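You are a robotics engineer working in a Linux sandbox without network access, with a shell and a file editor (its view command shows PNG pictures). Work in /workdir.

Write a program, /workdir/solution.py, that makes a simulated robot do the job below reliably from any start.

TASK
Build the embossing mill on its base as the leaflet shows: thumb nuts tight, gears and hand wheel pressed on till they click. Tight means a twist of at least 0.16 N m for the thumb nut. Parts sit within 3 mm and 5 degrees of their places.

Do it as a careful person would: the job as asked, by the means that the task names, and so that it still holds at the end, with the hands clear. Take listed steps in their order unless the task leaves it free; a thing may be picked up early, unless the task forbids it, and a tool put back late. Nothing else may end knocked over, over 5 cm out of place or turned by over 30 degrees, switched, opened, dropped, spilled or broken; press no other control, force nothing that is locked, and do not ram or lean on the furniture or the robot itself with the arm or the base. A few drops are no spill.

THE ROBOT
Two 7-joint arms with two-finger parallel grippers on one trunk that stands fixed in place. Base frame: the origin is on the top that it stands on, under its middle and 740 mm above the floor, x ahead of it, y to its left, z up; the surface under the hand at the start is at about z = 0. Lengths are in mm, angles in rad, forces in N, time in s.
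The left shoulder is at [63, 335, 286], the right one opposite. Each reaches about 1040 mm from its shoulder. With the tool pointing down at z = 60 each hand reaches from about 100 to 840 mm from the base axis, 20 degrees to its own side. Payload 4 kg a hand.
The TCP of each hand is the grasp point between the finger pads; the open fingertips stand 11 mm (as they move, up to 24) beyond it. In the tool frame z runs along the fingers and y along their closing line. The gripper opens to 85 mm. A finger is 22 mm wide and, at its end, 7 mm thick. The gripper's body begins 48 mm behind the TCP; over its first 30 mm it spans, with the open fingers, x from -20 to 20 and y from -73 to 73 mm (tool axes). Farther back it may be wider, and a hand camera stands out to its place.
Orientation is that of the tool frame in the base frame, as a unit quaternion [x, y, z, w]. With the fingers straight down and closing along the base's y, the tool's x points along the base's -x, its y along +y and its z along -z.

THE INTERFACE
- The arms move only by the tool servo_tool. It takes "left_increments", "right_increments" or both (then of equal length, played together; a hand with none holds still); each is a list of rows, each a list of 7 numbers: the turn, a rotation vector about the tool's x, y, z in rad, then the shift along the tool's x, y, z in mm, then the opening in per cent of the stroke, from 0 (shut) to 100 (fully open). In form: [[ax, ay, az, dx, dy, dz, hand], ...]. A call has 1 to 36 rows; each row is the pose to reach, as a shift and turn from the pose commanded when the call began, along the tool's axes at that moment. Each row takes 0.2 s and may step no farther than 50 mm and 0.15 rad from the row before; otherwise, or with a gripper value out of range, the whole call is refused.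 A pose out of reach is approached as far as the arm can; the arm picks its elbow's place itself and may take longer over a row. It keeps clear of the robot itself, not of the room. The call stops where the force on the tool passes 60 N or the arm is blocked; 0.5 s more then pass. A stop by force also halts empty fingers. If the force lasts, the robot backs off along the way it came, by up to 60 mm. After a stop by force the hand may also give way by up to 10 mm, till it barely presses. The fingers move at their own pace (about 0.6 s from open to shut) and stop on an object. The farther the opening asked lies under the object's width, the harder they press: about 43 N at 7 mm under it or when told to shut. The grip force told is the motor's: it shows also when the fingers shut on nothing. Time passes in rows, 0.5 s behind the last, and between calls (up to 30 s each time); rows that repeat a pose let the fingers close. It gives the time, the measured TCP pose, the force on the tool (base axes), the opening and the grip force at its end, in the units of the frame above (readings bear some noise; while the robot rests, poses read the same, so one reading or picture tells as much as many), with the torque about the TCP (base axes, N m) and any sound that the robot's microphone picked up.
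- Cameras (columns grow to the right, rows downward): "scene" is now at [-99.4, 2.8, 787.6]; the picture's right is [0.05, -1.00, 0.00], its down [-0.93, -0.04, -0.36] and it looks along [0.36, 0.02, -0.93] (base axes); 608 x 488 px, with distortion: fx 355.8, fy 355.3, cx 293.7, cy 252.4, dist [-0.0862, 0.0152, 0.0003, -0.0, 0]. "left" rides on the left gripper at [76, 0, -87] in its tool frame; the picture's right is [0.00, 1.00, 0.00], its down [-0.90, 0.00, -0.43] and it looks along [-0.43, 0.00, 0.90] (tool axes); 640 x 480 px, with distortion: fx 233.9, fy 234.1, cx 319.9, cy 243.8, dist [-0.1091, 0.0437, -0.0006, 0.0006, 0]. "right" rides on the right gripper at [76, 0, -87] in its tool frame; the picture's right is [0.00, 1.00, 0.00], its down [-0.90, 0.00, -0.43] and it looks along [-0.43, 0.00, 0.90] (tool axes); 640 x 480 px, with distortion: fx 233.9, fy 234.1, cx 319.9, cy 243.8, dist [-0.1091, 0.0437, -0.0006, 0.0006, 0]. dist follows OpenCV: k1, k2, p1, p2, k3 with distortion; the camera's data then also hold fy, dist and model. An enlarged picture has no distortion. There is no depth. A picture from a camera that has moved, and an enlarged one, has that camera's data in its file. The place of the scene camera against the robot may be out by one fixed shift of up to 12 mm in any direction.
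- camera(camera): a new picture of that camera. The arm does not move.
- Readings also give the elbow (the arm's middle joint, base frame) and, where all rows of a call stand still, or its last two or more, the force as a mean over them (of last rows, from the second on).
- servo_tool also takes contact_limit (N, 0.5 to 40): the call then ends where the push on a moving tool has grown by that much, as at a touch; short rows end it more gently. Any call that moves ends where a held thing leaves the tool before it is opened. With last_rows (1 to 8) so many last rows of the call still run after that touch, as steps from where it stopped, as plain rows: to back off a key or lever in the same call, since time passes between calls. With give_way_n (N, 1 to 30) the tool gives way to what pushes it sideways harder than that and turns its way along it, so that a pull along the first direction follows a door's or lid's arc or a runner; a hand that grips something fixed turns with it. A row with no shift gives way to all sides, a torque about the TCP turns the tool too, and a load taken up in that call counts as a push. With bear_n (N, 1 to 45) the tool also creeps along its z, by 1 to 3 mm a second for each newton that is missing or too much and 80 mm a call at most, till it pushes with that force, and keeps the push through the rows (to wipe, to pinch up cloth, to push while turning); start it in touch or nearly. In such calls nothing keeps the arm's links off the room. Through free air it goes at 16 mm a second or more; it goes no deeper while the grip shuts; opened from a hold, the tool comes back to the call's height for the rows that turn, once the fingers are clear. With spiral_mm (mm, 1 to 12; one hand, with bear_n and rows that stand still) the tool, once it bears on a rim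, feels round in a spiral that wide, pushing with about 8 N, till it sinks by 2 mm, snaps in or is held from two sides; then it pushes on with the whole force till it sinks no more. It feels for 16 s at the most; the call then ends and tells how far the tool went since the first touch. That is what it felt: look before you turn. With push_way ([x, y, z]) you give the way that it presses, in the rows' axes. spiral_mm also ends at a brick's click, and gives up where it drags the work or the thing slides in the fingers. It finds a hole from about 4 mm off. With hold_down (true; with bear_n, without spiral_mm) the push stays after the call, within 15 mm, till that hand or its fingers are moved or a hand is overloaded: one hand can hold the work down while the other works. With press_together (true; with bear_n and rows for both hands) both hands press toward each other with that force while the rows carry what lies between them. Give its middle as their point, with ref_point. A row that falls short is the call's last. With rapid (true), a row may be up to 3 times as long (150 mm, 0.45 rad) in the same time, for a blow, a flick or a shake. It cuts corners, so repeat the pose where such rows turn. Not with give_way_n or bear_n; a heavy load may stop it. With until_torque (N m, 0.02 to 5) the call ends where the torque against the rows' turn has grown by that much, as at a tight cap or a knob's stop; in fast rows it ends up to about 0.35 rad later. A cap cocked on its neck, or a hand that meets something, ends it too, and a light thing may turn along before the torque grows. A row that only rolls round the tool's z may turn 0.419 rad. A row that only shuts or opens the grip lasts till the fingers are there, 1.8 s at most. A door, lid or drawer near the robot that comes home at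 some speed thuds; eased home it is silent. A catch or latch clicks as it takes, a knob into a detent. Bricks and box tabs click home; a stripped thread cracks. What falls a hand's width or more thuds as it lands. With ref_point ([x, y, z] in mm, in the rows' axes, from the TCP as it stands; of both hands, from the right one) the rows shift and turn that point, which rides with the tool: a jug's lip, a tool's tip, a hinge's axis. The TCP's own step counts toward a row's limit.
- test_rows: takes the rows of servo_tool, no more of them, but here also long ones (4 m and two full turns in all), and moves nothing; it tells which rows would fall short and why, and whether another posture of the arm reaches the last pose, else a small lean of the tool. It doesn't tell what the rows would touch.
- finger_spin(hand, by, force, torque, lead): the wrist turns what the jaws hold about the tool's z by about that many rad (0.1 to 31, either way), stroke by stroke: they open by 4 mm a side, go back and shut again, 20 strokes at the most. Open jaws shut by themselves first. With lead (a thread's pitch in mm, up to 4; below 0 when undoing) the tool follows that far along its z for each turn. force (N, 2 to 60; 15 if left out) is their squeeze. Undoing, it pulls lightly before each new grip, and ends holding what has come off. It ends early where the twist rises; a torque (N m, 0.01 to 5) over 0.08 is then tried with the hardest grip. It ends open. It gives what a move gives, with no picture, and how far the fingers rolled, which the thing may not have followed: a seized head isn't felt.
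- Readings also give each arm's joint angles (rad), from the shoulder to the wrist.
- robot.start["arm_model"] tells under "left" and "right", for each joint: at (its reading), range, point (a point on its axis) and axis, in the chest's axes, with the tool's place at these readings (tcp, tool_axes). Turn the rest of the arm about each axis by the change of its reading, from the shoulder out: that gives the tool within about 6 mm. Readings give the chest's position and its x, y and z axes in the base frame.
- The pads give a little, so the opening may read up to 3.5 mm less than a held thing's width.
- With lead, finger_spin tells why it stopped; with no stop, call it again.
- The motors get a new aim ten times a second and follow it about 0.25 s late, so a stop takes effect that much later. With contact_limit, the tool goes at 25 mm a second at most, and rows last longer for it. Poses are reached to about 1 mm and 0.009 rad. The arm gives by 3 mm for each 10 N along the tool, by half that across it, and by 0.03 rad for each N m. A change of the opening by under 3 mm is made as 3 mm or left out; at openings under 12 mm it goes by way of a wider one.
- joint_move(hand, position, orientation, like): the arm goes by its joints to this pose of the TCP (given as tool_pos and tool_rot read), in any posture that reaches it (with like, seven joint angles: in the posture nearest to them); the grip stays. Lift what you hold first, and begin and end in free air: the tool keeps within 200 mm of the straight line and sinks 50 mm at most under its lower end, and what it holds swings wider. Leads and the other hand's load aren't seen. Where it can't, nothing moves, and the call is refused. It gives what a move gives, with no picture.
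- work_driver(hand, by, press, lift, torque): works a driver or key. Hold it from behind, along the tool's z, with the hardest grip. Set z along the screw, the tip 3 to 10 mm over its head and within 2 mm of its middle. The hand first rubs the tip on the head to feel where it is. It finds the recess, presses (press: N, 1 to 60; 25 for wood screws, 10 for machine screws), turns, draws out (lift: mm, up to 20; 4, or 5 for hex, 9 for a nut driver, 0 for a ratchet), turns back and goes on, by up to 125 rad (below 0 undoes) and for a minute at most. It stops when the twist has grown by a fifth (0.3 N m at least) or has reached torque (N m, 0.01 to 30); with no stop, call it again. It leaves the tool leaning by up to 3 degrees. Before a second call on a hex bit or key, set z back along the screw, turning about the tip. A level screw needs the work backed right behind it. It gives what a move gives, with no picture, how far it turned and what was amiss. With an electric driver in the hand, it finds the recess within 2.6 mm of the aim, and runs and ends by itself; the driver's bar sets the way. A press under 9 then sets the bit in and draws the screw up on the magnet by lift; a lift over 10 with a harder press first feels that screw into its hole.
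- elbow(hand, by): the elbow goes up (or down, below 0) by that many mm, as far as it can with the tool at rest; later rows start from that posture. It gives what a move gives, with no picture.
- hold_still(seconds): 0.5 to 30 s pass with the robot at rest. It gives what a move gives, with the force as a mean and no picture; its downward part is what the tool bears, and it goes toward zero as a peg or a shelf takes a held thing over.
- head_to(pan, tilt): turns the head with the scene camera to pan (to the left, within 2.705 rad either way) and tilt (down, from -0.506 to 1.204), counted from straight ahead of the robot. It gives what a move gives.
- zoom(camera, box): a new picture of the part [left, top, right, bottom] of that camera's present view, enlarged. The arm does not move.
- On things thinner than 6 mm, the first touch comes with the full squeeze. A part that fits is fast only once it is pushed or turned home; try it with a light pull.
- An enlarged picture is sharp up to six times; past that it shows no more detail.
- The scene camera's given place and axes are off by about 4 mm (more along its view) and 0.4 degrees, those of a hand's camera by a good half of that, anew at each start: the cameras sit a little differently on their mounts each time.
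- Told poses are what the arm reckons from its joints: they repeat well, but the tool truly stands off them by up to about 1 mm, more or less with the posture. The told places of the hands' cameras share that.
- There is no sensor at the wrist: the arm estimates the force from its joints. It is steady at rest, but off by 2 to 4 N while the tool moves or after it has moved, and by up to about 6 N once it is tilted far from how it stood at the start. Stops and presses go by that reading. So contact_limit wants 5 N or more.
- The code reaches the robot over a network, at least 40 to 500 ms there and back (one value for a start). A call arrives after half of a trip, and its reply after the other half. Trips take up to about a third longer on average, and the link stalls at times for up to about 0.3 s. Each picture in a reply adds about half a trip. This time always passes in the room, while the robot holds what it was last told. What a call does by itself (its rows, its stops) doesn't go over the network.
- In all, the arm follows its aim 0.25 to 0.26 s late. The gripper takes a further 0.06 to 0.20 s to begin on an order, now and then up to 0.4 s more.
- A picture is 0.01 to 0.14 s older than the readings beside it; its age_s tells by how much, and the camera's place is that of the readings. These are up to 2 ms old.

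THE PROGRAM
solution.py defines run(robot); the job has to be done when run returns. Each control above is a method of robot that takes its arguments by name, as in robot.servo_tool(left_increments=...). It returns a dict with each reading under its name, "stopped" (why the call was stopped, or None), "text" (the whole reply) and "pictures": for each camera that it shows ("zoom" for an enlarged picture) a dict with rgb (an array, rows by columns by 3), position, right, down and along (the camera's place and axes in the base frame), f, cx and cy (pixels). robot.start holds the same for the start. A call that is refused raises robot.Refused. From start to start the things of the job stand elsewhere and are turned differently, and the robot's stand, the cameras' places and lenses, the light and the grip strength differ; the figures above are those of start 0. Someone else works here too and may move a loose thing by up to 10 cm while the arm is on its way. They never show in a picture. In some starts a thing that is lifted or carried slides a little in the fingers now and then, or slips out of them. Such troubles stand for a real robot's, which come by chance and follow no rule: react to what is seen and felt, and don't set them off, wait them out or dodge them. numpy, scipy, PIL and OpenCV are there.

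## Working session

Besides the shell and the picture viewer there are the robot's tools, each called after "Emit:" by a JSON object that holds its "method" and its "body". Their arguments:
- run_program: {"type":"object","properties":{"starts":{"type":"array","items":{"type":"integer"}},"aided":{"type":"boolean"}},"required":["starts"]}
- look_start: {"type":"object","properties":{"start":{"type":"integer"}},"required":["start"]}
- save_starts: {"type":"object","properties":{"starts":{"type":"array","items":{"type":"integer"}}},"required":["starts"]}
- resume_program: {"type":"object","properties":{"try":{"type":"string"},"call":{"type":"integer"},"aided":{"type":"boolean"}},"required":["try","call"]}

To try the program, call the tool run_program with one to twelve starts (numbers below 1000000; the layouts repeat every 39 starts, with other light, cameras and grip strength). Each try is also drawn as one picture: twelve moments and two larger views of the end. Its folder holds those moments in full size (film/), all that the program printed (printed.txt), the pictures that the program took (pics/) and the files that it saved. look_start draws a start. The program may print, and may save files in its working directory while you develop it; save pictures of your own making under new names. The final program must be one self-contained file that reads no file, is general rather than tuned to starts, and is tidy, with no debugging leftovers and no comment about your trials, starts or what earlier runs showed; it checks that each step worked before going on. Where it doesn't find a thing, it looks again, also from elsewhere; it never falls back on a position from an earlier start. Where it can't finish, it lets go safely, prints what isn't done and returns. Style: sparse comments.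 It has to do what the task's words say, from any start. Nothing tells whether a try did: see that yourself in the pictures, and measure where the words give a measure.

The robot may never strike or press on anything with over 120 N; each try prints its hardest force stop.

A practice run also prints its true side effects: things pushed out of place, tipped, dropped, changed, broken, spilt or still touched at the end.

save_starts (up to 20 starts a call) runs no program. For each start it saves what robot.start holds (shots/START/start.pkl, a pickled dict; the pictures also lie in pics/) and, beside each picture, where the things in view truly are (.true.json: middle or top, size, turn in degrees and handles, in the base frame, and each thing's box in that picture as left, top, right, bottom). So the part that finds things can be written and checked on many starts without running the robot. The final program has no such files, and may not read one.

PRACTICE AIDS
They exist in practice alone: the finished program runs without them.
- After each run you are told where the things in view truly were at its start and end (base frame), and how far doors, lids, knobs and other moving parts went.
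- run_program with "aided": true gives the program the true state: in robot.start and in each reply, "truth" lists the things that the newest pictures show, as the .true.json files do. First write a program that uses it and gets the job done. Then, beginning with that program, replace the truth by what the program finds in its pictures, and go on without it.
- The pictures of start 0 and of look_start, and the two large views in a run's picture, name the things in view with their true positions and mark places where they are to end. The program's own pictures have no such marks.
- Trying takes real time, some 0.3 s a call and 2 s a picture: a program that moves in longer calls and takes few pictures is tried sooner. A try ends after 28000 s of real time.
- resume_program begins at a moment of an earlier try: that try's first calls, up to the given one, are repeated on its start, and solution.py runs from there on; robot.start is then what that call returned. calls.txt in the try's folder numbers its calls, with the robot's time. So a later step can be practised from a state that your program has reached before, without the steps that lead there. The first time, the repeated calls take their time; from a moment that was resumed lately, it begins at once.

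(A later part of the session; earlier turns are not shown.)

```bash
cd /workdir && ls && wc -l src/*.py dev/*.py
```

```text
dev
pics
runs
shots
solution.py
src
start0
view
   53 src/00_head.py
  124 src/10_shapes.py
  107 src/20_vision.py
   50 dev/basic.py
  101 dev/basic2.py
   25 dev/col.py
   25 dev/dims.py
   20 dev/dims2.py
   29 dev/dims3.py
   29 dev/dims4.py
   34 dev/kin.py
   32 dev/kin0.py
   24 dev/lay.py
   14 dev/meas.py
   17 dev/mont.py
    7 dev/show.py
  691 total
```

```bash
cd /workdir && cat src/00_head.py src/10_shapes.py src/20_vision.py
```

```text
"""Builds the embossing mill: finds each part, plans a grasp that also suits its seat, fits it and checks it."""
import itertools

import cv2
import numpy as np
from numpy import pi
from numpy.linalg import inv, norm
from scipy.spatial.transform import Rotation

X, Y, Z = np.eye(3)


class Trouble(Exception):
    """A step did not work; it may be tried again."""


def frame(R=np.eye(3), p=(0, 0, 0)):
    T = np.eye(4)
    T[:3, :3], T[:3, 3] = R, p
    return T


def shift(*p):
    return frame(p=np.ravel(p))


def turn(vector):
    return frame(Rotation.from_rotvec(vector).as_matrix())


def nudge(x):
    return shift(x[:3]) @ turn(x[3:6])


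def carry(T, points):
    return np.asarray(points, float) @ T[:3, :3].T + T[:3, 3]


def unit(v):
    return v / norm(v, axis=-1, keepdims=True)


def rotvec(T):
    return Rotation.from_matrix(T[..., :3, :3]).as_rotvec()


def between(A, B, t):
    return frame(A[:3, :3], A[:3, 3] + t * (B[:3, 3] - A[:3, 3])) @ turn(t * rotvec(inv(A) @ B))


def spaced(lo, hi, step):
    n = max(1, int(round((hi - lo) / step)))
    return lo + (np.arange(n) + 0.5) * (hi - lo) / n


# ---------------------------------------------------------------- shapes

class Solid:
    """A box, or a cylinder along one axis, given by its bounds."""

    def __init__(self, x, y, z, axis=None, edged=True, painted=True):
        self.lo, self.hi = np.array([v if np.ndim(v) else (-v, v) for v in (x, y, z)], float).T
        self.mid, self.half = (self.lo + self.hi) / 2, (self.hi - self.lo) / 2
        self.axis, self.edged, self.painted = axis, edged, painted
        if axis is not None:
            self.across = [(axis + 1) % 3, (axis + 2) % 3]
            self.radius = self.half[self.across[0]]

    def distance(self, points):
        d = np.abs(points - self.mid)
        if self.axis is None:
            d = d - self.half
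        else:
            d = np.stack([norm(d[..., self.across], axis=-1) - self.radius, d[..., self.axis] - self.half[self.axis]], -1)
        return norm(np.maximum(d, 0), axis=-1) + np.minimum(d.max(-1), 0)

    def hides(self, points, eye, grow):
        start, way = points - self.mid, eye - points + 1e-9
        a, b = (-self.half - grow - start) / way, (self.half + grow - start) / way
        enter, leave = np.maximum(np.minimum(a, b).max(1), 0), np.minimum(np.maximum(a, b).min(1), 1)
        if self.axis is not None:
            s, w = start[:, self.across], way[:, self.across]
            t = np.clip(-(s * w).sum(1) / (w * w).sum(1), enter, leave)
            return (enter < leave) & (norm(s + t[:, None] * w, axis=1) < self.radius + grow)
        return enter < leave

    def ring(self, angles):
        u, v = np.eye(3)[self.across]
        return np.outer(np.cos(angles), u) + np.outer(np.sin(angles), v)

    def corners(self):
        if self.axis is None:
            return self.mid + self.half * np.array(list(itertools.product((-1, 1), repeat=3)))
        rim = self.mid + self.radius * self.ring(spaced(0, 2 * pi, 0.3))
        along = np.eye(3)[self.axis] * self.half
        return np.vstack([rim - along, rim + along])

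    def edges(self, step):
        if self.axis is None:
            pairs = itertools.combinations(self.corners(), 2)
            return np.vstack([segment(a, b, step, 1.5) for a, b in pairs if np.count_nonzero(np.abs(a - b) > 1e-6) == 1])
        angles = spaced(0, 2 * pi, min(step / self.radius, 0.26))
        along = np.eye(3)[self.axis] * self.half
        return np.vstack([np.c_[self.mid + s * along + self.radius * self.ring(angles), self.ring(angles + pi / 2)] for s in (-1, 1)])

    def flanks(self, eye, step):
        d = (eye - self.mid)[self.across]
        if norm(d) < 1.05 * self.radius:
            return np.zeros((0, 6))
        angles = np.arctan2(d[1], d[0]) + np.array([-1, 1]) * np.arccos(self.radius / norm(d))
        along = np.eye(3)[self.axis] * self.half
        return np.vstack([segment(p - along, p + along, step, 0.7) for p in self.mid + self.radius * self.ring(angles)])

    def skin(self, step):
        grid = [np.linspace(a, b, int(np.ceil((b - a) / step)) + 1) for a, b in zip(self.lo, self.hi)]
        points = np.stack(np.meshgrid(*grid), -1).reshape(-1, 3)
        points = points[np.abs(self.distance(points)) < 1e-6]
        if self.axis is None:
            return points
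        rim = self.radius * self.ring(spaced(0, 2 * pi, min(step / self.radius, 0.8)))
        axis = self.mid + np.outer(grid[self.axis] - self.mid[self.axis], np.eye(3)[self.axis])
        return np.vstack([points, (axis[:, None] + rim).reshape(-1, 3)])


def rod(radius, z, x=0.0, y=0.0, **more):
    return Solid((x - radius, x + radius), (y - radius, y + radius), z, axis=2, **more)


def axle(radius, y, z=0.0, **more):
    return Solid(radius, y, (z - radius, z + radius), axis=1, **more)


def segment(a, b, step, trim=0.0):
    a, b = np.array(a, float), np.array(b, float)
    length = norm(b - a)
    trim = min(trim, length / 3)
    points = a + np.outer(spaced(trim, length - trim, step), (b - a) / length)
    return np.c_[points, np.tile((b - a) / length, (len(points), 1))]


def polygon(corners, step, trim=0.0):
    return np.vstack([segment(a, b, step, trim) for a, b in zip(corners, np.roll(corners, 1, 0))])


class Shape:
    """Solids less cuts, with the edges that a picture shows of them (rows of point and direction)."""

    def __init__(self, solids, cuts=(), lines=(), step=2.0):
        self.solids, self.cuts, self.step = solids, cuts, step
        edges = np.vstack([np.zeros((0, 6))] + [s.edges(step) for s in [*solids, *cuts] if s.edged])
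        keep = np.abs(self.distance(edges[:, :3])) < 0.05
        for cut in cuts:
            keep &= cut.distance(edges[:, :3]) > -0.05
            if cut.axis == 1:
                keep &= norm((edges[:, :3] - cut.mid)[:, cut.across], axis=1) > cut.radius - 0.05
        self.edges = np.vstack([edges[keep], *lines])
        self.corners = np.vstack([s.corners() for s in solids])
        self.mid = (self.corners.min(0) + self.corners.max(0)) / 2
        self.radius = norm(self.corners - self.mid, axis=1).max()
        self._skin = None

    @property
    def skin(self):
        if self._skin is None:
            self._skin = np.vstack([s.skin(4.0) for s in self.solids])
        return self._skin

    def distance(self, points):
        return np.min([s.distance(points) for s in self.solids], 0)

    def hides(self, points, eye, grow):
        return np.any([s.hides(points, eye, grow) for s in self.solids], 0)

    def outline(self, eye):
        round_ones = [s.flanks(eye, self.step) for s in self.solids if s.edged and s.axis is not None]
        edges = np.vstack([self.edges, *round_ones])
        return edges[~self.hides(edges[:, :3], eye, -0.15)]


# ---------------------------------------------------------------- pictures

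def camera_frame(picture):
    axes = np.array([picture['right'], picture['down'], picture['along']]).T
    return frame(Rotation.from_matrix(axes).as_matrix(), picture['position'])


class View:
    """An enlarged (so undistorted) picture, and the things known to stand in its way."""

    def __init__(self, picture, correction=np.eye(4), blockers=()):
        self.told = camera_frame(picture)
        self.pose = self.told @ correction
        self.f, self.centre = picture['f'], np.array([picture['cx'], picture['cy']])
        self.image = cv2.GaussianBlur(picture['rgb'].astype(np.float32), (0, 0), 0.8)
        self.size = np.array(self.image.shape[1::-1])
        self.blockers = list(blockers)

    @property
    def eye(self):
        return self.pose[:3, 3]

    def project(self, points):
        c = (points - self.eye) @ self.pose[:3, :3]
        return self.f * c[..., :2] / np.maximum(c[..., 2:], 1.0) + self.centre

    def sample(self, pixels):
        return cv2.remap(self.image, pixels.astype(np.float32), None, cv2.INTER_LINEAR, borderMode=cv2.BORDER_REPLICATE)

    def shows(self, points, others=()):
        pixels = self.project(points)
        seen = ((pixels > 3) & (pixels < self.size - 4)).all(1)
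        for shape, pose in [*self.blockers, *others]:
            index = np.flatnonzero(seen)
            if len(index):
                local = inv(pose)
                seen[index] = ~shape.hides(carry(local, points[index]), carry(local, self.eye), 0.5)
        return seen


def find_edges(view, shape, pose, reach, others=()):
    """For each visible edge point: the picture's edge within reach (mm) across it, and how clear that is."""
    edges = shape.outline(carry(inv(pose), view.eye))
    edges = edges[view.shows(carry(pose, edges[:, :3]), others)]
    scale = view.f / norm(carry(pose, shape.mid) - view.eye)
    pixels = view.project(carry(pose, edges[:, :3]))
    along = view.project(carry(pose, edges[:, :3] + 0.1 * edges[:, 3:])) - pixels
    keep = norm(along, axis=1) > 0.02 * scale
    points, pixels, along = edges[keep, :3], pixels[keep], unit(along[keep])
    normal = along[:, ::-1] * (1, -1)
    if not len(points):
        return points, normal, np.zeros(0), np.zeros(0), np.zeros(0), scale
    n = int(np.clip(np.ceil(reach * scale), 2, 60))
    offsets = np.arange(-n - 2, n + 3)
    across = pixels[:, None] + normal[:, None] * offsets[:, None]
    profile = np.mean([view.sample(across + k * along[:, None]) for k in (-1.5, 0, 1.5)], 0)
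    slope = norm(profile[:, 2:] - profile[:, :-2], axis=2) / np.sqrt(profile[:, 1:-1].mean(2) / 128 + 0.1)
    before, here, after = slope[:, :-2], slope[:, 1:-1], slope[:, 2:]
    clear = np.where((here >= before) & (here > after), here ** 2 / (here ** 2 + 12.0 ** 2), 0)
    best = np.argmax(clear * np.exp(-(offsets[2:-2] / n) ** 2), 1)
    before, here, after, clear = (a[np.arange(len(best)), best] for a in (before, here, after, clear))
    offset = best - n + np.clip(0.5 * (after - before) / np.maximum(2 * here - before - after, 1e-6), -0.5, 0.5)
    return points, normal, (normal * pixels).sum(1) + offset, clear, offset, scale


def align(views, shape, poses_of, sigma, reaches, others=()):
    """The parameters, spread by sigma about zero, for which poses_of lays the shape on the views' edges."""
    sigma = np.asarray(sigma, float)
    x = np.zeros(len(sigma))
    for reach in reaches:
        found = [find_edges(v, shape, T, reach, others) for v, T in zip(views, poses_of(x))]
        weight = np.concatenate([f[3] for f in found])
        if weight.sum() < 5:
            break
        width = np.concatenate([np.full(len(f[3]), max(0.3 * reach, 0.6 / f[5])) for f in found])

        def misses(x):
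            return np.concatenate([((v.project(carry(T, f[0])) * f[1]).sum(1) - f[2]) / f[5]
                                   for v, T, f in zip(views, poses_of(x), found)]) / width

        miss = misses(x)
        J = np.stack([(misses(x + step) - miss) * 1e3 for step in np.diag(sigma) * 1e-3], 1)
        u = np.zeros(len(x))
        for _ in range(6):
            w = 0.3 * weight / (1 + (miss + J @ u) ** 2) ** 1.5
            u = -np.linalg.solve(J.T @ (J * w[:, None]) + np.eye(len(x)), J.T @ (w * miss) + x / sigma)
        x = x + u * sigma
    return x


def fit_pose(views, shape, pose, sigma, reaches, axes=np.eye(4), others=()):
    """The pose moved onto the views' edges; sigma holds for shifts and turns along the given axes."""
    pivot = frame(axes[:3, :3], carry(pose, shape.mid))
    rest = inv(pivot) @ pose
    x = align(views, shape, lambda x: [pivot @ nudge(x) @ rest] * len(views), sigma, reaches, others)
    return pivot @ nudge(x) @ rest


def edge_score(view, shape, pose, others=()):
    """How much of the visible outline lies on edges, and what share of the outline is visible."""
    points, _, _, clear, offset, scale = find_edges(view, shape, pose, 1.0, others)
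    if len(points) < 8:
        return 0.0, 0.0
    on_edge = np.sqrt(clear) * np.exp(-(offset / max(0.6 * scale, 1.3)) ** 2)
    return on_edge.mean(), len(points) / len(shape.outline(carry(inv(pose), view.eye)))
```

```bash
cd /workdir && cat dev/basic2.py dev/kin.py dev/dims.py dev/dims3.py dev/dims4.py dev/show.py dev/mont.py dev/lay.py; cat solution.py
```

```text
import cv2, numpy as np, time, pickle
from scipy.spatial.transform import Rotation as Rot
def sv(n,p):
    pickle.dump(p,open(n+'.pkl','wb'))
def down(yaw,tilt=0):
    return Rot.from_euler('z',yaw).as_matrix()@np.diag([-1.,1,-1])@Rot.from_euler('y',tilt).as_matrix()
class B:
    def __init__(s,robot):
        s.r=robot; s.last=dict(robot.start); s.open={h:min(100,robot.start[h+'_finger_gap']/.85) for h in('left','right')}
    def pose(s,h): return np.array(s.last[h+'_tool_pos']),Rot.from_quat(s.last[h+'_tool_rot']).as_matrix()
    def rows(s,h,p,R,op=None,step=45):
        p0,R0=s.pose(h)
        if op is not None: s.open[h]=op
        d=R0.T@(np.array(p)-p0); w=Rot.from_matrix(R0.T@R).as_rotvec()
        n=int(max(1,np.ceil(np.linalg.norm(d)/step),np.ceil(np.linalg.norm(w)/.14)))
        return [list(w*k/n)+list(d*k/n)+[s.open[h]] for k in range(1,n+1)]
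    def go(s,h,p,R,op=None,step=45,hold=0,**kw):
        rows=s.rows(h,p,R,op,step); rows+=[rows[-1]]*hold
        t=time.time()
        r=s.r.servo_tool(**{h+'_increments':[[float(x) for x in q] for q in rows]},**kw); s.last.update(r)
        print('go',h,np.round(p,1),len(rows),'->',r[h+'_tool_pos'],r['stopped'],'real',round(time.time()-t,2),'t',r['time_s'],list(r.get('pictures',{})))
        return r
    def zoom(s,cam,box,name):
        t=time.time(); r=s.r.zoom(camera=cam,box=[int(b) for b in box]); p=r['pictures']['zoom']
        if cam!='scene': p['tool']=s.pose(cam)
        sv(name,p); print('zoom',name,round(time.time()-t,2)); return p
    def cam(s,cam,name):
        t=time.time(); r=s.r.camera(camera=cam); p=r['pictures'][cam]
        if cam!='scene': p['tool']=s.pose(cam)
        sv(name,p); print('cam',name,round(time.time()-t,2)); return p
def proj(p,P):
    d=np.asarray(P,float)-p['position']; z=d@p['along']; x=d@p['right']/z; y=d@p['down']/z
    if 'dist' in p:
        k1,k2,p1,p2,k3=p['dist']; r2=x*x+y*y; s=1+k1*r2+k2*r2*r2
        x,y=x*s+2*p1*x*y+p2*(r2+2*x*x), y*s+p1*(r2+2*y*y)+2*p2*x*y
    return np.stack([p['f']*x+p['cx'],p.get('fy',p['f'])*y+p['cy']],-1)
def handcam(b,h):
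    s=b.r.start; p=s['pictures'][h]; p0=np.array(s[h+'_tool_pos']); R0=Rot.from_quat(s[h+'_tool_rot']).as_matrix()
    p1,R1=b.pose(h); M=R1@R0.T; q=dict(p)
    q['position']=p1+M@(p['position']-p0)
    for k in('right','down','along'): q[k]=M@p[k]
    return q
def zoomat(b,h,P,rad,name):
    c=handcam(b,h) if h!='scene' else b.r.start['pictures']['scene']
    u=proj(c,P); r=rad*c['f']/((np.array(P)-c['position'])@c['along'])
    return b.zoom(h,[max(0,u[0]-r*4/3),max(0,u[1]-r),u[0]+r*4/3,u[1]+r],name)
def view(b,h,P,yaw,tilt,dist,rad,name,ang=0.25):
    R=down(yaw,tilt); ray=np.array([-np.sin(ang),0,np.cos(ang)])
    p=np.array(P)-R@(np.array([76,0,-87])+dist*ray)
    b.go(h,p,R,hold=2); return zoomat(b,h,P,rad,name)
def skew(a):
    return np.array([[0, -a[2], a[1]], [a[2], 0, -a[0]], [-a[1], a[0], 0.0]])

class Chain:
    def __init__(self, model, chest):
        self.at = np.array(model['at'])
        self.lo, self.hi = np.array(model['range']).T
        self.point = np.array(model['point']) + chest
        self.axis = np.array(model['axis']) / np.linalg.norm(model['axis'], axis=1)[:, None]
        self.tcp = np.array(model['tcp']) + chest
        self.axes = Rot.from_matrix(np.array(model['tool_axes']).T).as_matrix()
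        self.K = np.array([skew(a) for a in self.axis])
        self.K2 = self.K @ self.K

    def fk(self, q):
        q = np.atleast_2d(q) - self.at
        R, t = np.tile(np.eye(3), (len(q), 1, 1)), np.zeros((len(q), 3))
        P, A = np.empty((len(q), 7, 3)), np.empty((len(q), 7, 3))
        for i in range(7):
            P[:, i], A[:, i] = R @ self.point[i] + t, R @ self.axis[i]
            R = R @ (np.eye(3) + np.sin(q[:, i, None, None]) * self.K[i] + (1 - np.cos(q[:, i, None, None])) * self.K2[i])
            t = P[:, i] - R @ self.point[i]
        return R @ self.tcp + t, R @ self.axes, P, A

    def refine(self, q, p, R, steps=4):
        q = np.array(np.atleast_2d(q), float)
        for k in range(steps + 1):
            p0, R0, P, A = self.fk(q)
            e = np.c_[(p - p0) / 300, Rot.from_matrix(R @ R0.transpose(0, 2, 1)).as_rotvec()]
            if k == steps:
                return q, np.linalg.norm(e, axis=1) * 300
            J = np.concatenate([np.cross(A, (p0[:, None] - P) / 300), A], 2)
            dq = (J @ np.linalg.solve(J.transpose(0, 2, 1) @ J + 1e-5 * np.eye(6), e[..., None]))[..., 0]
            q += dq * np.minimum(1, 0.5 / (np.abs(dq).max(1, keepdims=True) + 1e-9))
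def jm(b,h,p,R,lean=0):
    ch=Chain(b.r.start['arm_model'][h],np.array(b.r.start['chest position']))
    rng=np.random.default_rng(0); q=rng.uniform(ch.lo,ch.hi,(600,7))
    q,e=ch.refine(q,np.array(p,float),R,25); q=(q+np.pi)%(2*np.pi)-np.pi
    ok=(e<1)&(q>ch.lo+.05).all(1)&(q<ch.hi-.05).all(1); q=q[ok]
    if not len(q): print('NOIK',h,p); return None
    P=ch.fk(q)[2]; now=np.array(b.last[h+'_joint angles'])
    c=-P[:,3,2]/60+.3*np.linalg.norm(q-now,axis=1); q=q[np.argmin(c)]
    try: r=b.r.joint_move(hand=h,position=[float(x) for x in p],orientation=[float(x) for x in Rot.from_matrix(R).as_quat()],like=[float(x) for x in q])
    except b.r.Refused as ex: print('REFUSED',h,p,ex); return None
    b.last.update(r); print('jm',h,np.round(p),now,'->',np.round(q,2),r[h+'_joint angles'],r['stopped'],r['time_s'])
    return r
def view(b,h,P,yaw,tilt,dist,rad,name,ang=0.25):
    R=down(yaw,tilt); ray=np.array([-np.sin(ang),0,np.cos(ang)])
    p=np.array(P)-R@(np.array([76,0,-87])+dist*ray)
    if jm(b,h,p,R):
        b.last.update(b.r.hold_still(seconds=.5)); return zoomat(b,h,P,rad,name)
def skew(a):
    return np.array([[0, -a[2], a[1]], [a[2], 0, -a[0]], [-a[1], a[0], 0.0]])

class Chain:
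    def __init__(self, model, chest):
        self.at = np.array(model['at'])
        self.lo, self.hi = np.array(model['range']).T
        self.point = np.array(model['point']) + chest
        self.axis = np.array(model['axis']) / np.linalg.norm(model['axis'], axis=1)[:, None]
        self.tcp = np.array(model['tcp']) + chest
        self.axes = Rot.from_matrix(np.array(model['tool_axes']).T).as_matrix()
        self.K = np.array([skew(a) for a in self.axis])
        self.K2 = self.K @ self.K

    def fk(self, q):
        q = np.atleast_2d(q) - self.at
        R, t = np.tile(np.eye(3), (len(q), 1, 1)), np.zeros((len(q), 3))
        P, A = np.empty((len(q), 7, 3)), np.empty((len(q), 7, 3))
        for i in range(7):
            P[:, i], A[:, i] = R @ self.point[i] + t, R @ self.axis[i]
            R = R @ (np.eye(3) + np.sin(q[:, i, None, None]) * self.K[i] + (1 - np.cos(q[:, i, None, None])) * self.K2[i])
            t = P[:, i] - R @ self.point[i]
        return R @ self.tcp + t, R @ self.axes, P, A

    def refine(self, q, p, R, steps=4):
        q = np.array(np.atleast_2d(q), float)
        for k in range(steps + 1):
            p0, R0, P, A = self.fk(q)
            e = np.c_[(p - p0) / 300, Rot.from_matrix(R @ R0.transpose(0, 2, 1)).as_rotvec()]
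            if k == steps:
                return q, np.linalg.norm(e, axis=1) * 300
            J = np.concatenate([np.cross(A, (p0[:, None] - P) / 300), A], 2)
            dq = (J @ np.linalg.solve(J.transpose(0, 2, 1) @ J + 1e-5 * np.eye(6), e[..., None]))[..., 0]
            q += dq * np.minimum(1, 0.5 / (np.abs(dq).max(1, keepdims=True) + 1e-9))
import sys,pickle
for f in ('00_head','10_shapes','20_vision'): exec(open(f'/workdir/src/{f}.py').read())
sys.path.insert(0,'dev'); from mont import mont
np.set_printoptions(precision=2,suppress=True,linewidth=150)
def L(n,d='runs/007_start5'): return pickle.load(open(f'{d}/{n}.pkl','rb'))
def draw(v,shape,T,k=1.5,others=()):
    im=cv2.resize(v.image[:,:,::-1].astype(np.uint8),None,fx=k,fy=k,interpolation=cv2.INTER_CUBIC)
    e=shape.outline(carry(inv(T),v.eye)); W=carry(T,e[:,:3]); W=W[v.shows(W,others)]
    for u in v.project(W): cv2.circle(im,tuple((((u+.5)*k-.5)*8).astype(int)),8,(0,0,255) ,-1,cv2.LINE_AA,3)
    return im
def base(h=12,W=80,Lh=95,px=30,py=70,top=142,pr=4,gx=50,gy=36,gt=32,sx=68,sy=83,sr=5,st=15,ta=-94,tb=-85,tw=8,ch=1.5,gr=4):
    s=[Solid(W,Lh,(0,h))]
    for a in(-1,1):
        for b in(-1,1):
            s+=[rod(pr,(h,top-ch),a*px,b*py),rod(pr-1,(top-ch,top),a*px,b*py),rod(gr,(h,gt-3),a*gx,b*gy),rod(sr,(h,st),a*sx,b*sy)]
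    return Shape(s,lines=[polygon(np.array([[0,ta,h],[tw,tb,h],[-tw,tb,h]]),1.0,1)],step=3)
if __name__=='__main__':
    pics=[L('base0'),L('base1'),L('base3'),L('base4'),L('base2','runs/006_start5'),L('post','runs/006_start5'),L('peg','runs/006_start5')]
    V=[View(p) for p in pics[:4]]
    sh=base(); T0=shift(247.5,-41.5,0)
    def poses(x): return [v.told@inv(nudge(x[6:]))@inv(v.told)@T0@nudge(x[:6]) for v in V]
    x=align(V,sh,poses,[5,5,3,.002,.002,.03,3,3,3,.006,.006,.006],[4,3,2,2,1,1,.6]); print(x[:3],x[3:6]*57.3,x[6:9],x[9:]*57.3)
    print([edge_score(v,sh,T) for v,T in zip(V,poses(x))])
    for v,T in zip(V,poses(x)): print(carry(inv(T),carry(fit_pose([v],sh,T,[2,2,2,.001,.001,.01],[1,.6]),[0,0,0])))
    cv2.imwrite('view/a.jpg',mont([draw(v,sh,T) for v,T in zip(V,poses(x))],2),[1,92])
exec(open('/workdir/dev/dims.py').read().split("if __name__")[0])
def bar(height, grooves=(),hr=4.8,gr=6.3):
    cuts = [rod(hr, (0, height), x) for x in (-30, 30)] + [axle(gr, 10, z) for z in grooves]
    lips = [segment((x, -10, z), (x, 10, z), 2, 1.5) for x in (-gr, gr) for z in grooves]
    return Shape([Solid(42, 10, (0, height))], cuts, lips)
def table(): return Shape([Solid(27,57,(48,55)),Solid(6,48,(24,48)),Solid(14,48,(0,24))],step=3)
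def roller(end,b=59,j=83,jr=6,sr=4.5): return Shape([axle(15.5,b),axle(jr,(b,j)),axle(jr,(-j,-b)),axle(sr,(-end,-j))])
def bridge(t=8,hl=25,hw=7): return Shape([Solid(42,82,(0,t)),Solid(hw,hl,(t,32))],[rod(4.8,(0,t),x,y) for x in(-30,30) for y in(-70,70)],step=3)
def nut(r=12.8,c=9,ch=5,b=4.45): return Shape([rod(r,(ch,18)),rod(c,(0,ch))],[rod(b,(0,18))])
def gear(n=22,ro=21.5,ri=18,a=.045,b=.09,h=12):
    ang=(np.arange(n)[:,None]*2*pi/n+[-b,-a,a,b]).ravel(); r=np.tile([ri,ro,ro,ri],n)
    return Shape([rod(ri,(0,h),edged=False)],[rod(5,(0,h))],[polygon(np.c_[r*np.cos(ang),r*np.sin(ang),0*r+z],2) for z in(h,)])
def wheel(h=16,k=20,kr=6.5,kt=44): return Shape([rod(28,(0,h)),rod(kr,(h+8,kt),k),rod(4,(h,h+8),k)],[rod(5,(0,h))])
dR=nudge(np.r_[1.2,-.13,-2.96,np.radians([-.24,-.02,-.08])])
def P(x,y,yaw,z=0): return shift(x,y,z)@turn(Z*np.radians(yaw))
ims=[]
def go(names,sh,T,d=np.eye(4),sig=[5,5,3,.003,.003,.1],show=(0,1)):
    V=[View(L(n),d) for n in names]; T=fit_pose(V,sh,T,sig,[4,3,2,1.5,1,.6])
    print(names,T[:3,3],np.degrees(rotvec(T)),[round(edge_score(v,sh,T)[0],2) for v in V])
    for i in show: ims.append(draw(V[i],sh,T,1))
    return T
go(['bridge0','bridge1'],bridge(),P(453,-445,12),dR,show=(1,))
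go(['wheel0','wheel1'],wheel(),P(304.5,-306,-70),dR)
go(['gear0','gear1'],gear(),P(153,-197,0),dR)
go(['nut2'],nut(),P(376,-255,0),dR,show=(0,))
go(['roll0'],roller(112),P(360,-99,-5.5,21.5),dR,show=(0,))
go(['roll0'],roller(94),P(431,-108,-5.5,21.5),dR,show=(0,))
go(['table1'],table(),P(366,190,76),show=(0,))
cv2.imwrite('view/a.jpg',mont(ims,3),[1,92])
exec(open('/workdir/dev/dims3.py').read().split("ims=[]")[0])
def wheel(hub=4,h=18,k=20,kr=6.5,kt=42,R=28,b=5,n=6,hr=9): return Shape([rod(R,(hub,h)),rod(hr,(0,hub)),rod(kr,(h+n,kt-1.5),k),rod(3.7,(h,h+n),k,edged=False)],[rod(b,(0,h))])
def gear(n=22,ro=21.5,ri=18,a=.045,b=.09,h=12,br=5):
    ang=(np.arange(n)[:,None]*2*pi/n+[-b,-a,a,b]).ravel(); r=np.tile([ri,ro,ro,ri],n)
    return Shape([rod(ri,(0,h),edged=False)],[rod(br,(0,h))],[polygon(np.c_[r*np.cos(ang),r*np.sin(ang),0*r+z],1) for z in(h,)])
def fine(v,sh,T):
    p,_,_,c,o,s=find_edges(v,sh,T,1.0); return (np.sqrt(c)*np.exp(-(o/s/.35)**2)).mean()
def search(name,mk,par,steps,names,T,d,sig=[3,3,.7,.002,.002,.1]):
    V=[View(L(n),d) for n in names]; Ts=[fit_pose([v],mk(**par),T,sig,[3,2,1,.6]) for v in V]
    def sc(p):
        sh=mk(**p); return np.mean([fine(v,sh,fit_pose([v],sh,t,sig,[1,.6])) for v,t in zip(V,Ts)])
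    best=sc(par)
    for it in range(3):
        for k,s in steps.items():
            for m in (1,-1,.4,-.4):
                while True:
                    q=dict(par); q[k]=par[k]+s*m; v=sc(q)
                    if v>best+1e-3: best,par=v,q
                    else: break
    print(name,{k:round(v,3) for k,v in par.items()},round(best,2),[t[:3,3] for t in Ts])
search('wheel',wheel,dict(hub=4,h=18,k=20,kr=6.5,kt=42,R=28,b=5),dict(hub=.5,k=.5,kr=.3,kt=1,R=.3,b=.2),['wheel0','wheel1'],P(304.7,-305.2,-70),dR)
search('gear',gear,dict(ro=21.5,ri=18,a=.045,b=.09,br=5),dict(ro=.3,ri=.3,a=.01,b=.01,br=.2),['gear0','gear1'],P(152.2,-197.3,5.8),dR)
search('nut',nut,dict(r=12.8,c=9,ch=5,b=4.45),dict(r=.2,c=.5,ch=.5,b=.2),['nut2'],P(375,-255.5,0),dR)
search('roll',lambda **k:roller(**k),dict(end=112,b=59,j=83,jr=6,sr=4.5),dict(end=.5,b=.5,j=.5,jr=.3,sr=.3),['roll0'],P(360.4,-101,-6.5,21.5),dR)
search('roll',lambda **k:roller(**k),dict(end=94,b=59,j=83,jr=6,sr=4.5),dict(end=.5,b=.5,j=.5,jr=.3,sr=.3),['roll0'],P(431.2,-108.7,-5.8,21.5),dR)
search('bar',lambda **k:bar(40,(0,40),**k),dict(hr=4.8,gr=6.3),dict(hr=.1,gr=.2),['white0','white1'],P(380,298,168),np.eye(4),[3,3,3,.005,.005,.1])
search('bridge',bridge,dict(t=8,hl=25,hw=7),dict(t=.5,hl=.5,hw=.3),['bridge0','bridge1'],P(453,-445.5,12.2),dR)
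p=L('roll0'); a=cv2.resize(p['rgb'][95:165,40:220,::-1],None,fx=5,fy=5,interpolation=cv2.INTER_CUBIC); b=cv2.resize(p['rgb'][285:355,80:260,::-1],None,fx=5,fy=5,interpolation=cv2.INTER_CUBIC)
cv2.imwrite('view/a.jpg',np.vstack([a,b]))
import sys,pickle,cv2
sys.path.insert(0,'/workdir/dev')
from mont import mont
d=sys.argv[1]; cols=int(sys.argv[2]); ims=[]
for n in sys.argv[3:]:
    im=pickle.load(open(f'{d}/{n}.pkl','rb'))['rgb'][:,:,::-1].copy(); cv2.putText(im,n,(5,22),0,.7,(0,0,255),2); ims.append(im)
cv2.imwrite('/workdir/view/a.jpg',mont(ims,cols),[1,92])
import cv2, numpy as np, pickle, sys
def mont(ims, cols):
    h=max(i.shape[0] for i in ims); w=max(i.shape[1] for i in ims)
    rows=(len(ims)+cols-1)//cols
    o=np.zeros((h*rows,w*cols,3),np.uint8)
    for k,i in enumerate(ims):
        o[k//cols*h:k//cols*h+i.shape[0],k%cols*w:k%cols*w+i.shape[1]]=i
    return o
if __name__=='__main__':
    for g in range(0,18,9):
        ims=[]
        for s in range(g,g+9):
            d=pickle.load(open(f'shots/{s}/start.pkl','rb'))
            im=d['pictures']['scene']['rgb'][:,:,::-1].copy()
            cv2.putText(im,str(s),(5,25),0,0.9,(0,0,255),2)
            ims.append(im)
        cv2.imwrite(f'view/m{g}.jpg',mont(ims,3))
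import json, numpy as np, cv2, pickle
import sys; sys.path.insert(0,'dev')
from mont import mont
def proj(p,P):
    d=P-p['position']; z=d@p['along']; x=d@p['right']/z; y=d@p['down']/z
    if 'dist' in p:
        k1,k2,p1,p2,k3=p['dist']; r2=x*x+y*y; s=1+k1*r2+k2*r2*r2
        x,y=x*s+2*p1*x*y+p2*(r2+2*x*x), y*s+p1*(r2+2*y*y)+2*p2*x*y
    return np.stack([p['f']*x+p['cx'],p.get('fy',p['f'])*y+p['cy']],-1)
def top(p,z=0,s=2.5,x0=850,y0=850,n=(440,680)):
    X,Y=np.meshgrid(x0-s*np.arange(n[0]),y0-s*np.arange(n[1]),indexing='ij')
    uv=proj(p,np.stack([X,Y,np.full_like(X,z)],-1).astype(float)).astype(np.float32)
    return cv2.remap(p['rgb'][:,:,::-1].copy(),uv[...,0],uv[...,1],cv2.INTER_LINEAR)
if __name__=='__main__':
    ims=[]
    for s in range(39):
        d=pickle.load(open(f'shots/{s}/start.pkl','rb'))
        im=top(d['pictures']['scene'],s=3.5,n=(320,480))
        cv2.putText(im,str(s),(5,25),0,0.9,(0,0,255),2); ims.append(im)
        t=json.load(open(f'shots/{s}/pics/000_scene.true.json'))['things']
        r=[x for x in t if x['name']=='plain roller']
        print(s,len(t),r[0]['centre'] if r else None,r[0]['yaw'] if r else None,d['left_tool_pos'],d['right_tool_pos'],d['pictures']['scene']['position'], d['arm_model']['left']['point'][0], d['chest position'] if 'chest position' in d else '')
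    cv2.imwrite('view/t0.jpg',mont(ims[:20],4)); cv2.imwrite('view/t1.jpg',mont(ims[20:],4))
    print(d.keys())
import pickle
def run(robot):
    H,W=robot.start['pictures']['scene']['rgb'].shape[:2]
    out=[]
    for x in (0,int(.43*W)):
        for y in (0,int(.43*H)):
            out.append(robot.zoom(camera='scene',box=[x,y,x+int(.57*W),y+int(.57*H)])['pictures']['zoom'])
    pickle.dump((robot.start,out),open('tiles.pkl','wb'))
```

View /workdir/start0/pics/000_scene.png

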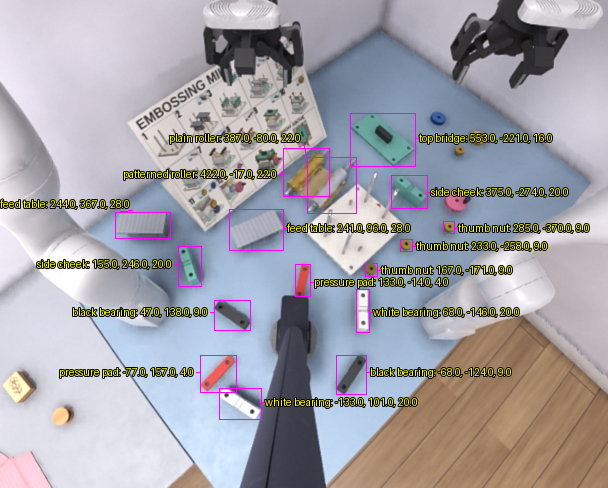

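```bash
cd /workdir && ls view runs; python3 - <<'E'
import pickle,json
d=pickle.load(open('shots/5/start.pkl','rb'))
print({k:(v if k not in('pictures','text') else None) for k,v in d.items()})
p=d['pictures']['left']; print({k:v for k,v in p.items() if k!='rgb'})
print(open('shots/5/pics/000_scene.true.json').read()[:1500])
E
```

```text
runs:
002_start1
004_start5
005_start5
006_start5
007_start5
008_start5
009_start0
009_start12
009_start30

view:
a.jpg
a.png
b.jpg
c.jpg
m0.jpg
m9.jpg
t0.jpg
t1.jpg
{'stopped': None, 'text': None, 'time_s': 0.0, 'left_tool_pos': [348.0, 144.5, 390.9], 'left_tool_rot': [-0.001, 1.0, 0.0, 0.0], 'left_wrist_force': [0.0, 0.0, 0.0], 'left_moment': [0.0, 0.0, 0.0], 'left_finger_gap': 85.1, 'left_finger_force': 0.0, 'left_joint angles': [0.188, 0.086, -0.421, 1.51, 0.035, 1.555, 2.532], 'left_elbow': [94.0, 330.1, 705.0], 'right_tool_pos': [417.0, -193.6, 377.4], 'right_tool_rot': [0.0, 1.0, 0.001, 0.0], 'right_wrist_force': [0.0, 0.0, 0.0], 'right_moment': [0.0, 0.0, 0.0], 'right_finger_gap': 85.1, 'right_finger_force': 0.1, 'right_joint angles': [-0.342, 0.272, -0.944, 1.431, 0.22, 1.548, 2.552], 'right_elbow': [158.9, -373.8, 692.0], 'chest position': [-0.0, 0.2, 285.7], 'chest axes': [[1.0, 0.0, 0.0], [0.0, 1.0, 0.0], [0.0, 0.0, 1.0]], 'head pan, tilt': [-0.002, 1.03], 'pictures': None, 'arm_model': {'left': {'at': [0.18797, 0.08517, -0.42097, 1.50919, 0.03473, 1.55456, 2.53195], 'range': [[-3.05433, 3.05433], [-2.19911, 2.19911], [-3.05433, 3.05433], [0.03491, 2.53073], [-3.05433, 3.05433], [-2.04204, 2.04204], [-3.05433, 3.05433]], 'point': [[60.0, 330.0, -128.3], [61.0, 335.3, 0.0], [79.8, 338.2, 209.7], [93.7, 329.6, 419.5], [261.1, 205.3, 416.4], [347.9, 144.6, 414.7], [347.8, 144.5, 247.2]], 'axis': [[0.0, 0.0, -1.0], [0.1869, 0.9824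, 0.0], [0.0835, -0.0159, 0.9964], [0.5706, 0.8205, -0.0347], [0.8206, -0.5714, -0.016], [0.5714, 0.8207, -0.0001], [0.0002, -0.0002, -1.0]], 'slides': [False, False, False, False, False, False, False], 'tcp': [347.8, 144.4, 105.2], 'tool_axes': [[-1.0, -0.0013, -0.0001], [-0.0013, 1.0, -0.0002], [0.0002, -0.0002, -1.0]]}, 'right': {'at': [-0.34296, 0.27245, -0.94492, 1.43082, 0.21939, 1.54811, 2.55254], 'range': [[-3.05433, 3.05433], [-2.19911, 2.19911], [-3.05433, 3.05433], [0.03491, 2.53073], [-3.05433, 3.05433], [-2.04204, 2.04204], [-3.05433, 3.05433]], 'point': [[60.0, -330.0, -128.3], [58.2, -335.1, 0.0], [109.4, -360.1, 202.7], [159.2, -373.9, 406.7], [329.1, -253.0, 403.5], [417.1, -194.0, 401.2], [417.0, -193.7, 233.8]], 'axis': [[0.0, 0.0, 1.0], [0.3362, 0.9418, 0.0], [-0.2534, 0.0905, -0.9631], [-0.5381, 0.8142, 0.2181], [-0.8314, -0.5553, 0.0218], [-0.5554, 0.8316, 0.0005], [-0.0005, -0.0009, 1.0]], 'slides': [False, False, False, False, False, False, False], 'tcp': [417.1, -193.6, 91.7], 'tool_axes': [[-1.0, 0.0002, -0.0005], [0.0002, 1.0, 0.0009], [0.0005, 0.0009, -1.0]]}}}
{'position': array([273. , 144.2, 479.2]), 'right': array([-1.7e-03,  1.0e+00, -6.0e-04]), 'down': array([0.9025, 0.0018, 0.4306]), 'along': array([ 4.306e-01,  2.000e-04, -9.025e-01]), 'f': 233.9, 'cx': 319.9, 'cy': 243.8, 'fy': 234.1, 'dist': array([-0.1091,  0.0437, -0.0006,  0.0006,  0.    ]), 'model': 'radial', 'age_s': 0.034}
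{"time_s": 0.0, "things": [{"name": "side cheek", "centre": [156.0, 52.0, 20.0], "size": [20.0, 84.0, 40.0], "yaw": 3.0, "tilt": 0, "foot_top_z": [0.0, 40.0], "box": [257, 328, 295, 344]}, {"name": "side cheek", "centre": [98.0, 198.0, 20.0], "size": [20.0, 84.0, 40.0], "yaw": 22.0, "tilt": 0, "foot_top_z": [0.0, 40.0], "box": [188, 349, 230, 375]}, {"name": "white bearing", "centre": [133.0, -70.0, 20.0], "size": [20.0, 84.0, 40.0], "yaw": -9.0, "tilt": 0, "foot_top_z": [0.0, 40.0], "box": [310, 336, 350, 355]}, {"name": "white bearing", "centre": [380.0, 298.0, 20.0], "size": [20.0, 84.0, 40.0], "yaw": 78.0, "tilt": 0, "foot_top_z": [0.0, 40.0], "box": [172, 236, 194, 272]}, {"name": "black bearing", "centre": [564.0, 339.0, 9.0], "size": [20.0, 84.0, 18.0], "yaw": -76.0, "tilt": 0, "foot_top_z": [0.0, 18.0], "box": [176, 189, 186, 216]}, {"name": "black bearing", "centre": [206.0, 151.0, 9.0], "size": [20.0, 84.0, 18.0], "yaw": -34.0, "tilt": 0, "foot_top_z": [0.0, 18.0], "box": [218, 304, 252, 331]}, {"name": "pressure pad", "centre": [214.0, 298.0, 4.0], "size": [20.0, 84.0, 8.0], "yaw": -125.0, "tilt": 0, "foot_top_z": [0.0, 8.0], "box": [160, 300, 191, 332]}, {"name": "pressure pad", "centre": [491.0, 175.0, 4.0], "size": [20.0, 84.0, 8.0], "yaw": 58.0, "tilt": 0, "foot_top_z": [0.0, 8.0], "box": [222, 210, 246, 233]}, {"name": "feed table", "centre": [326.0, 419.0, 28.0], "size": [114.0, 54.0, 55.0], "yaw": 139.0, "tilt": 0, "foot_top_z": [0.0, 55.0], "box": [105, 245
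```

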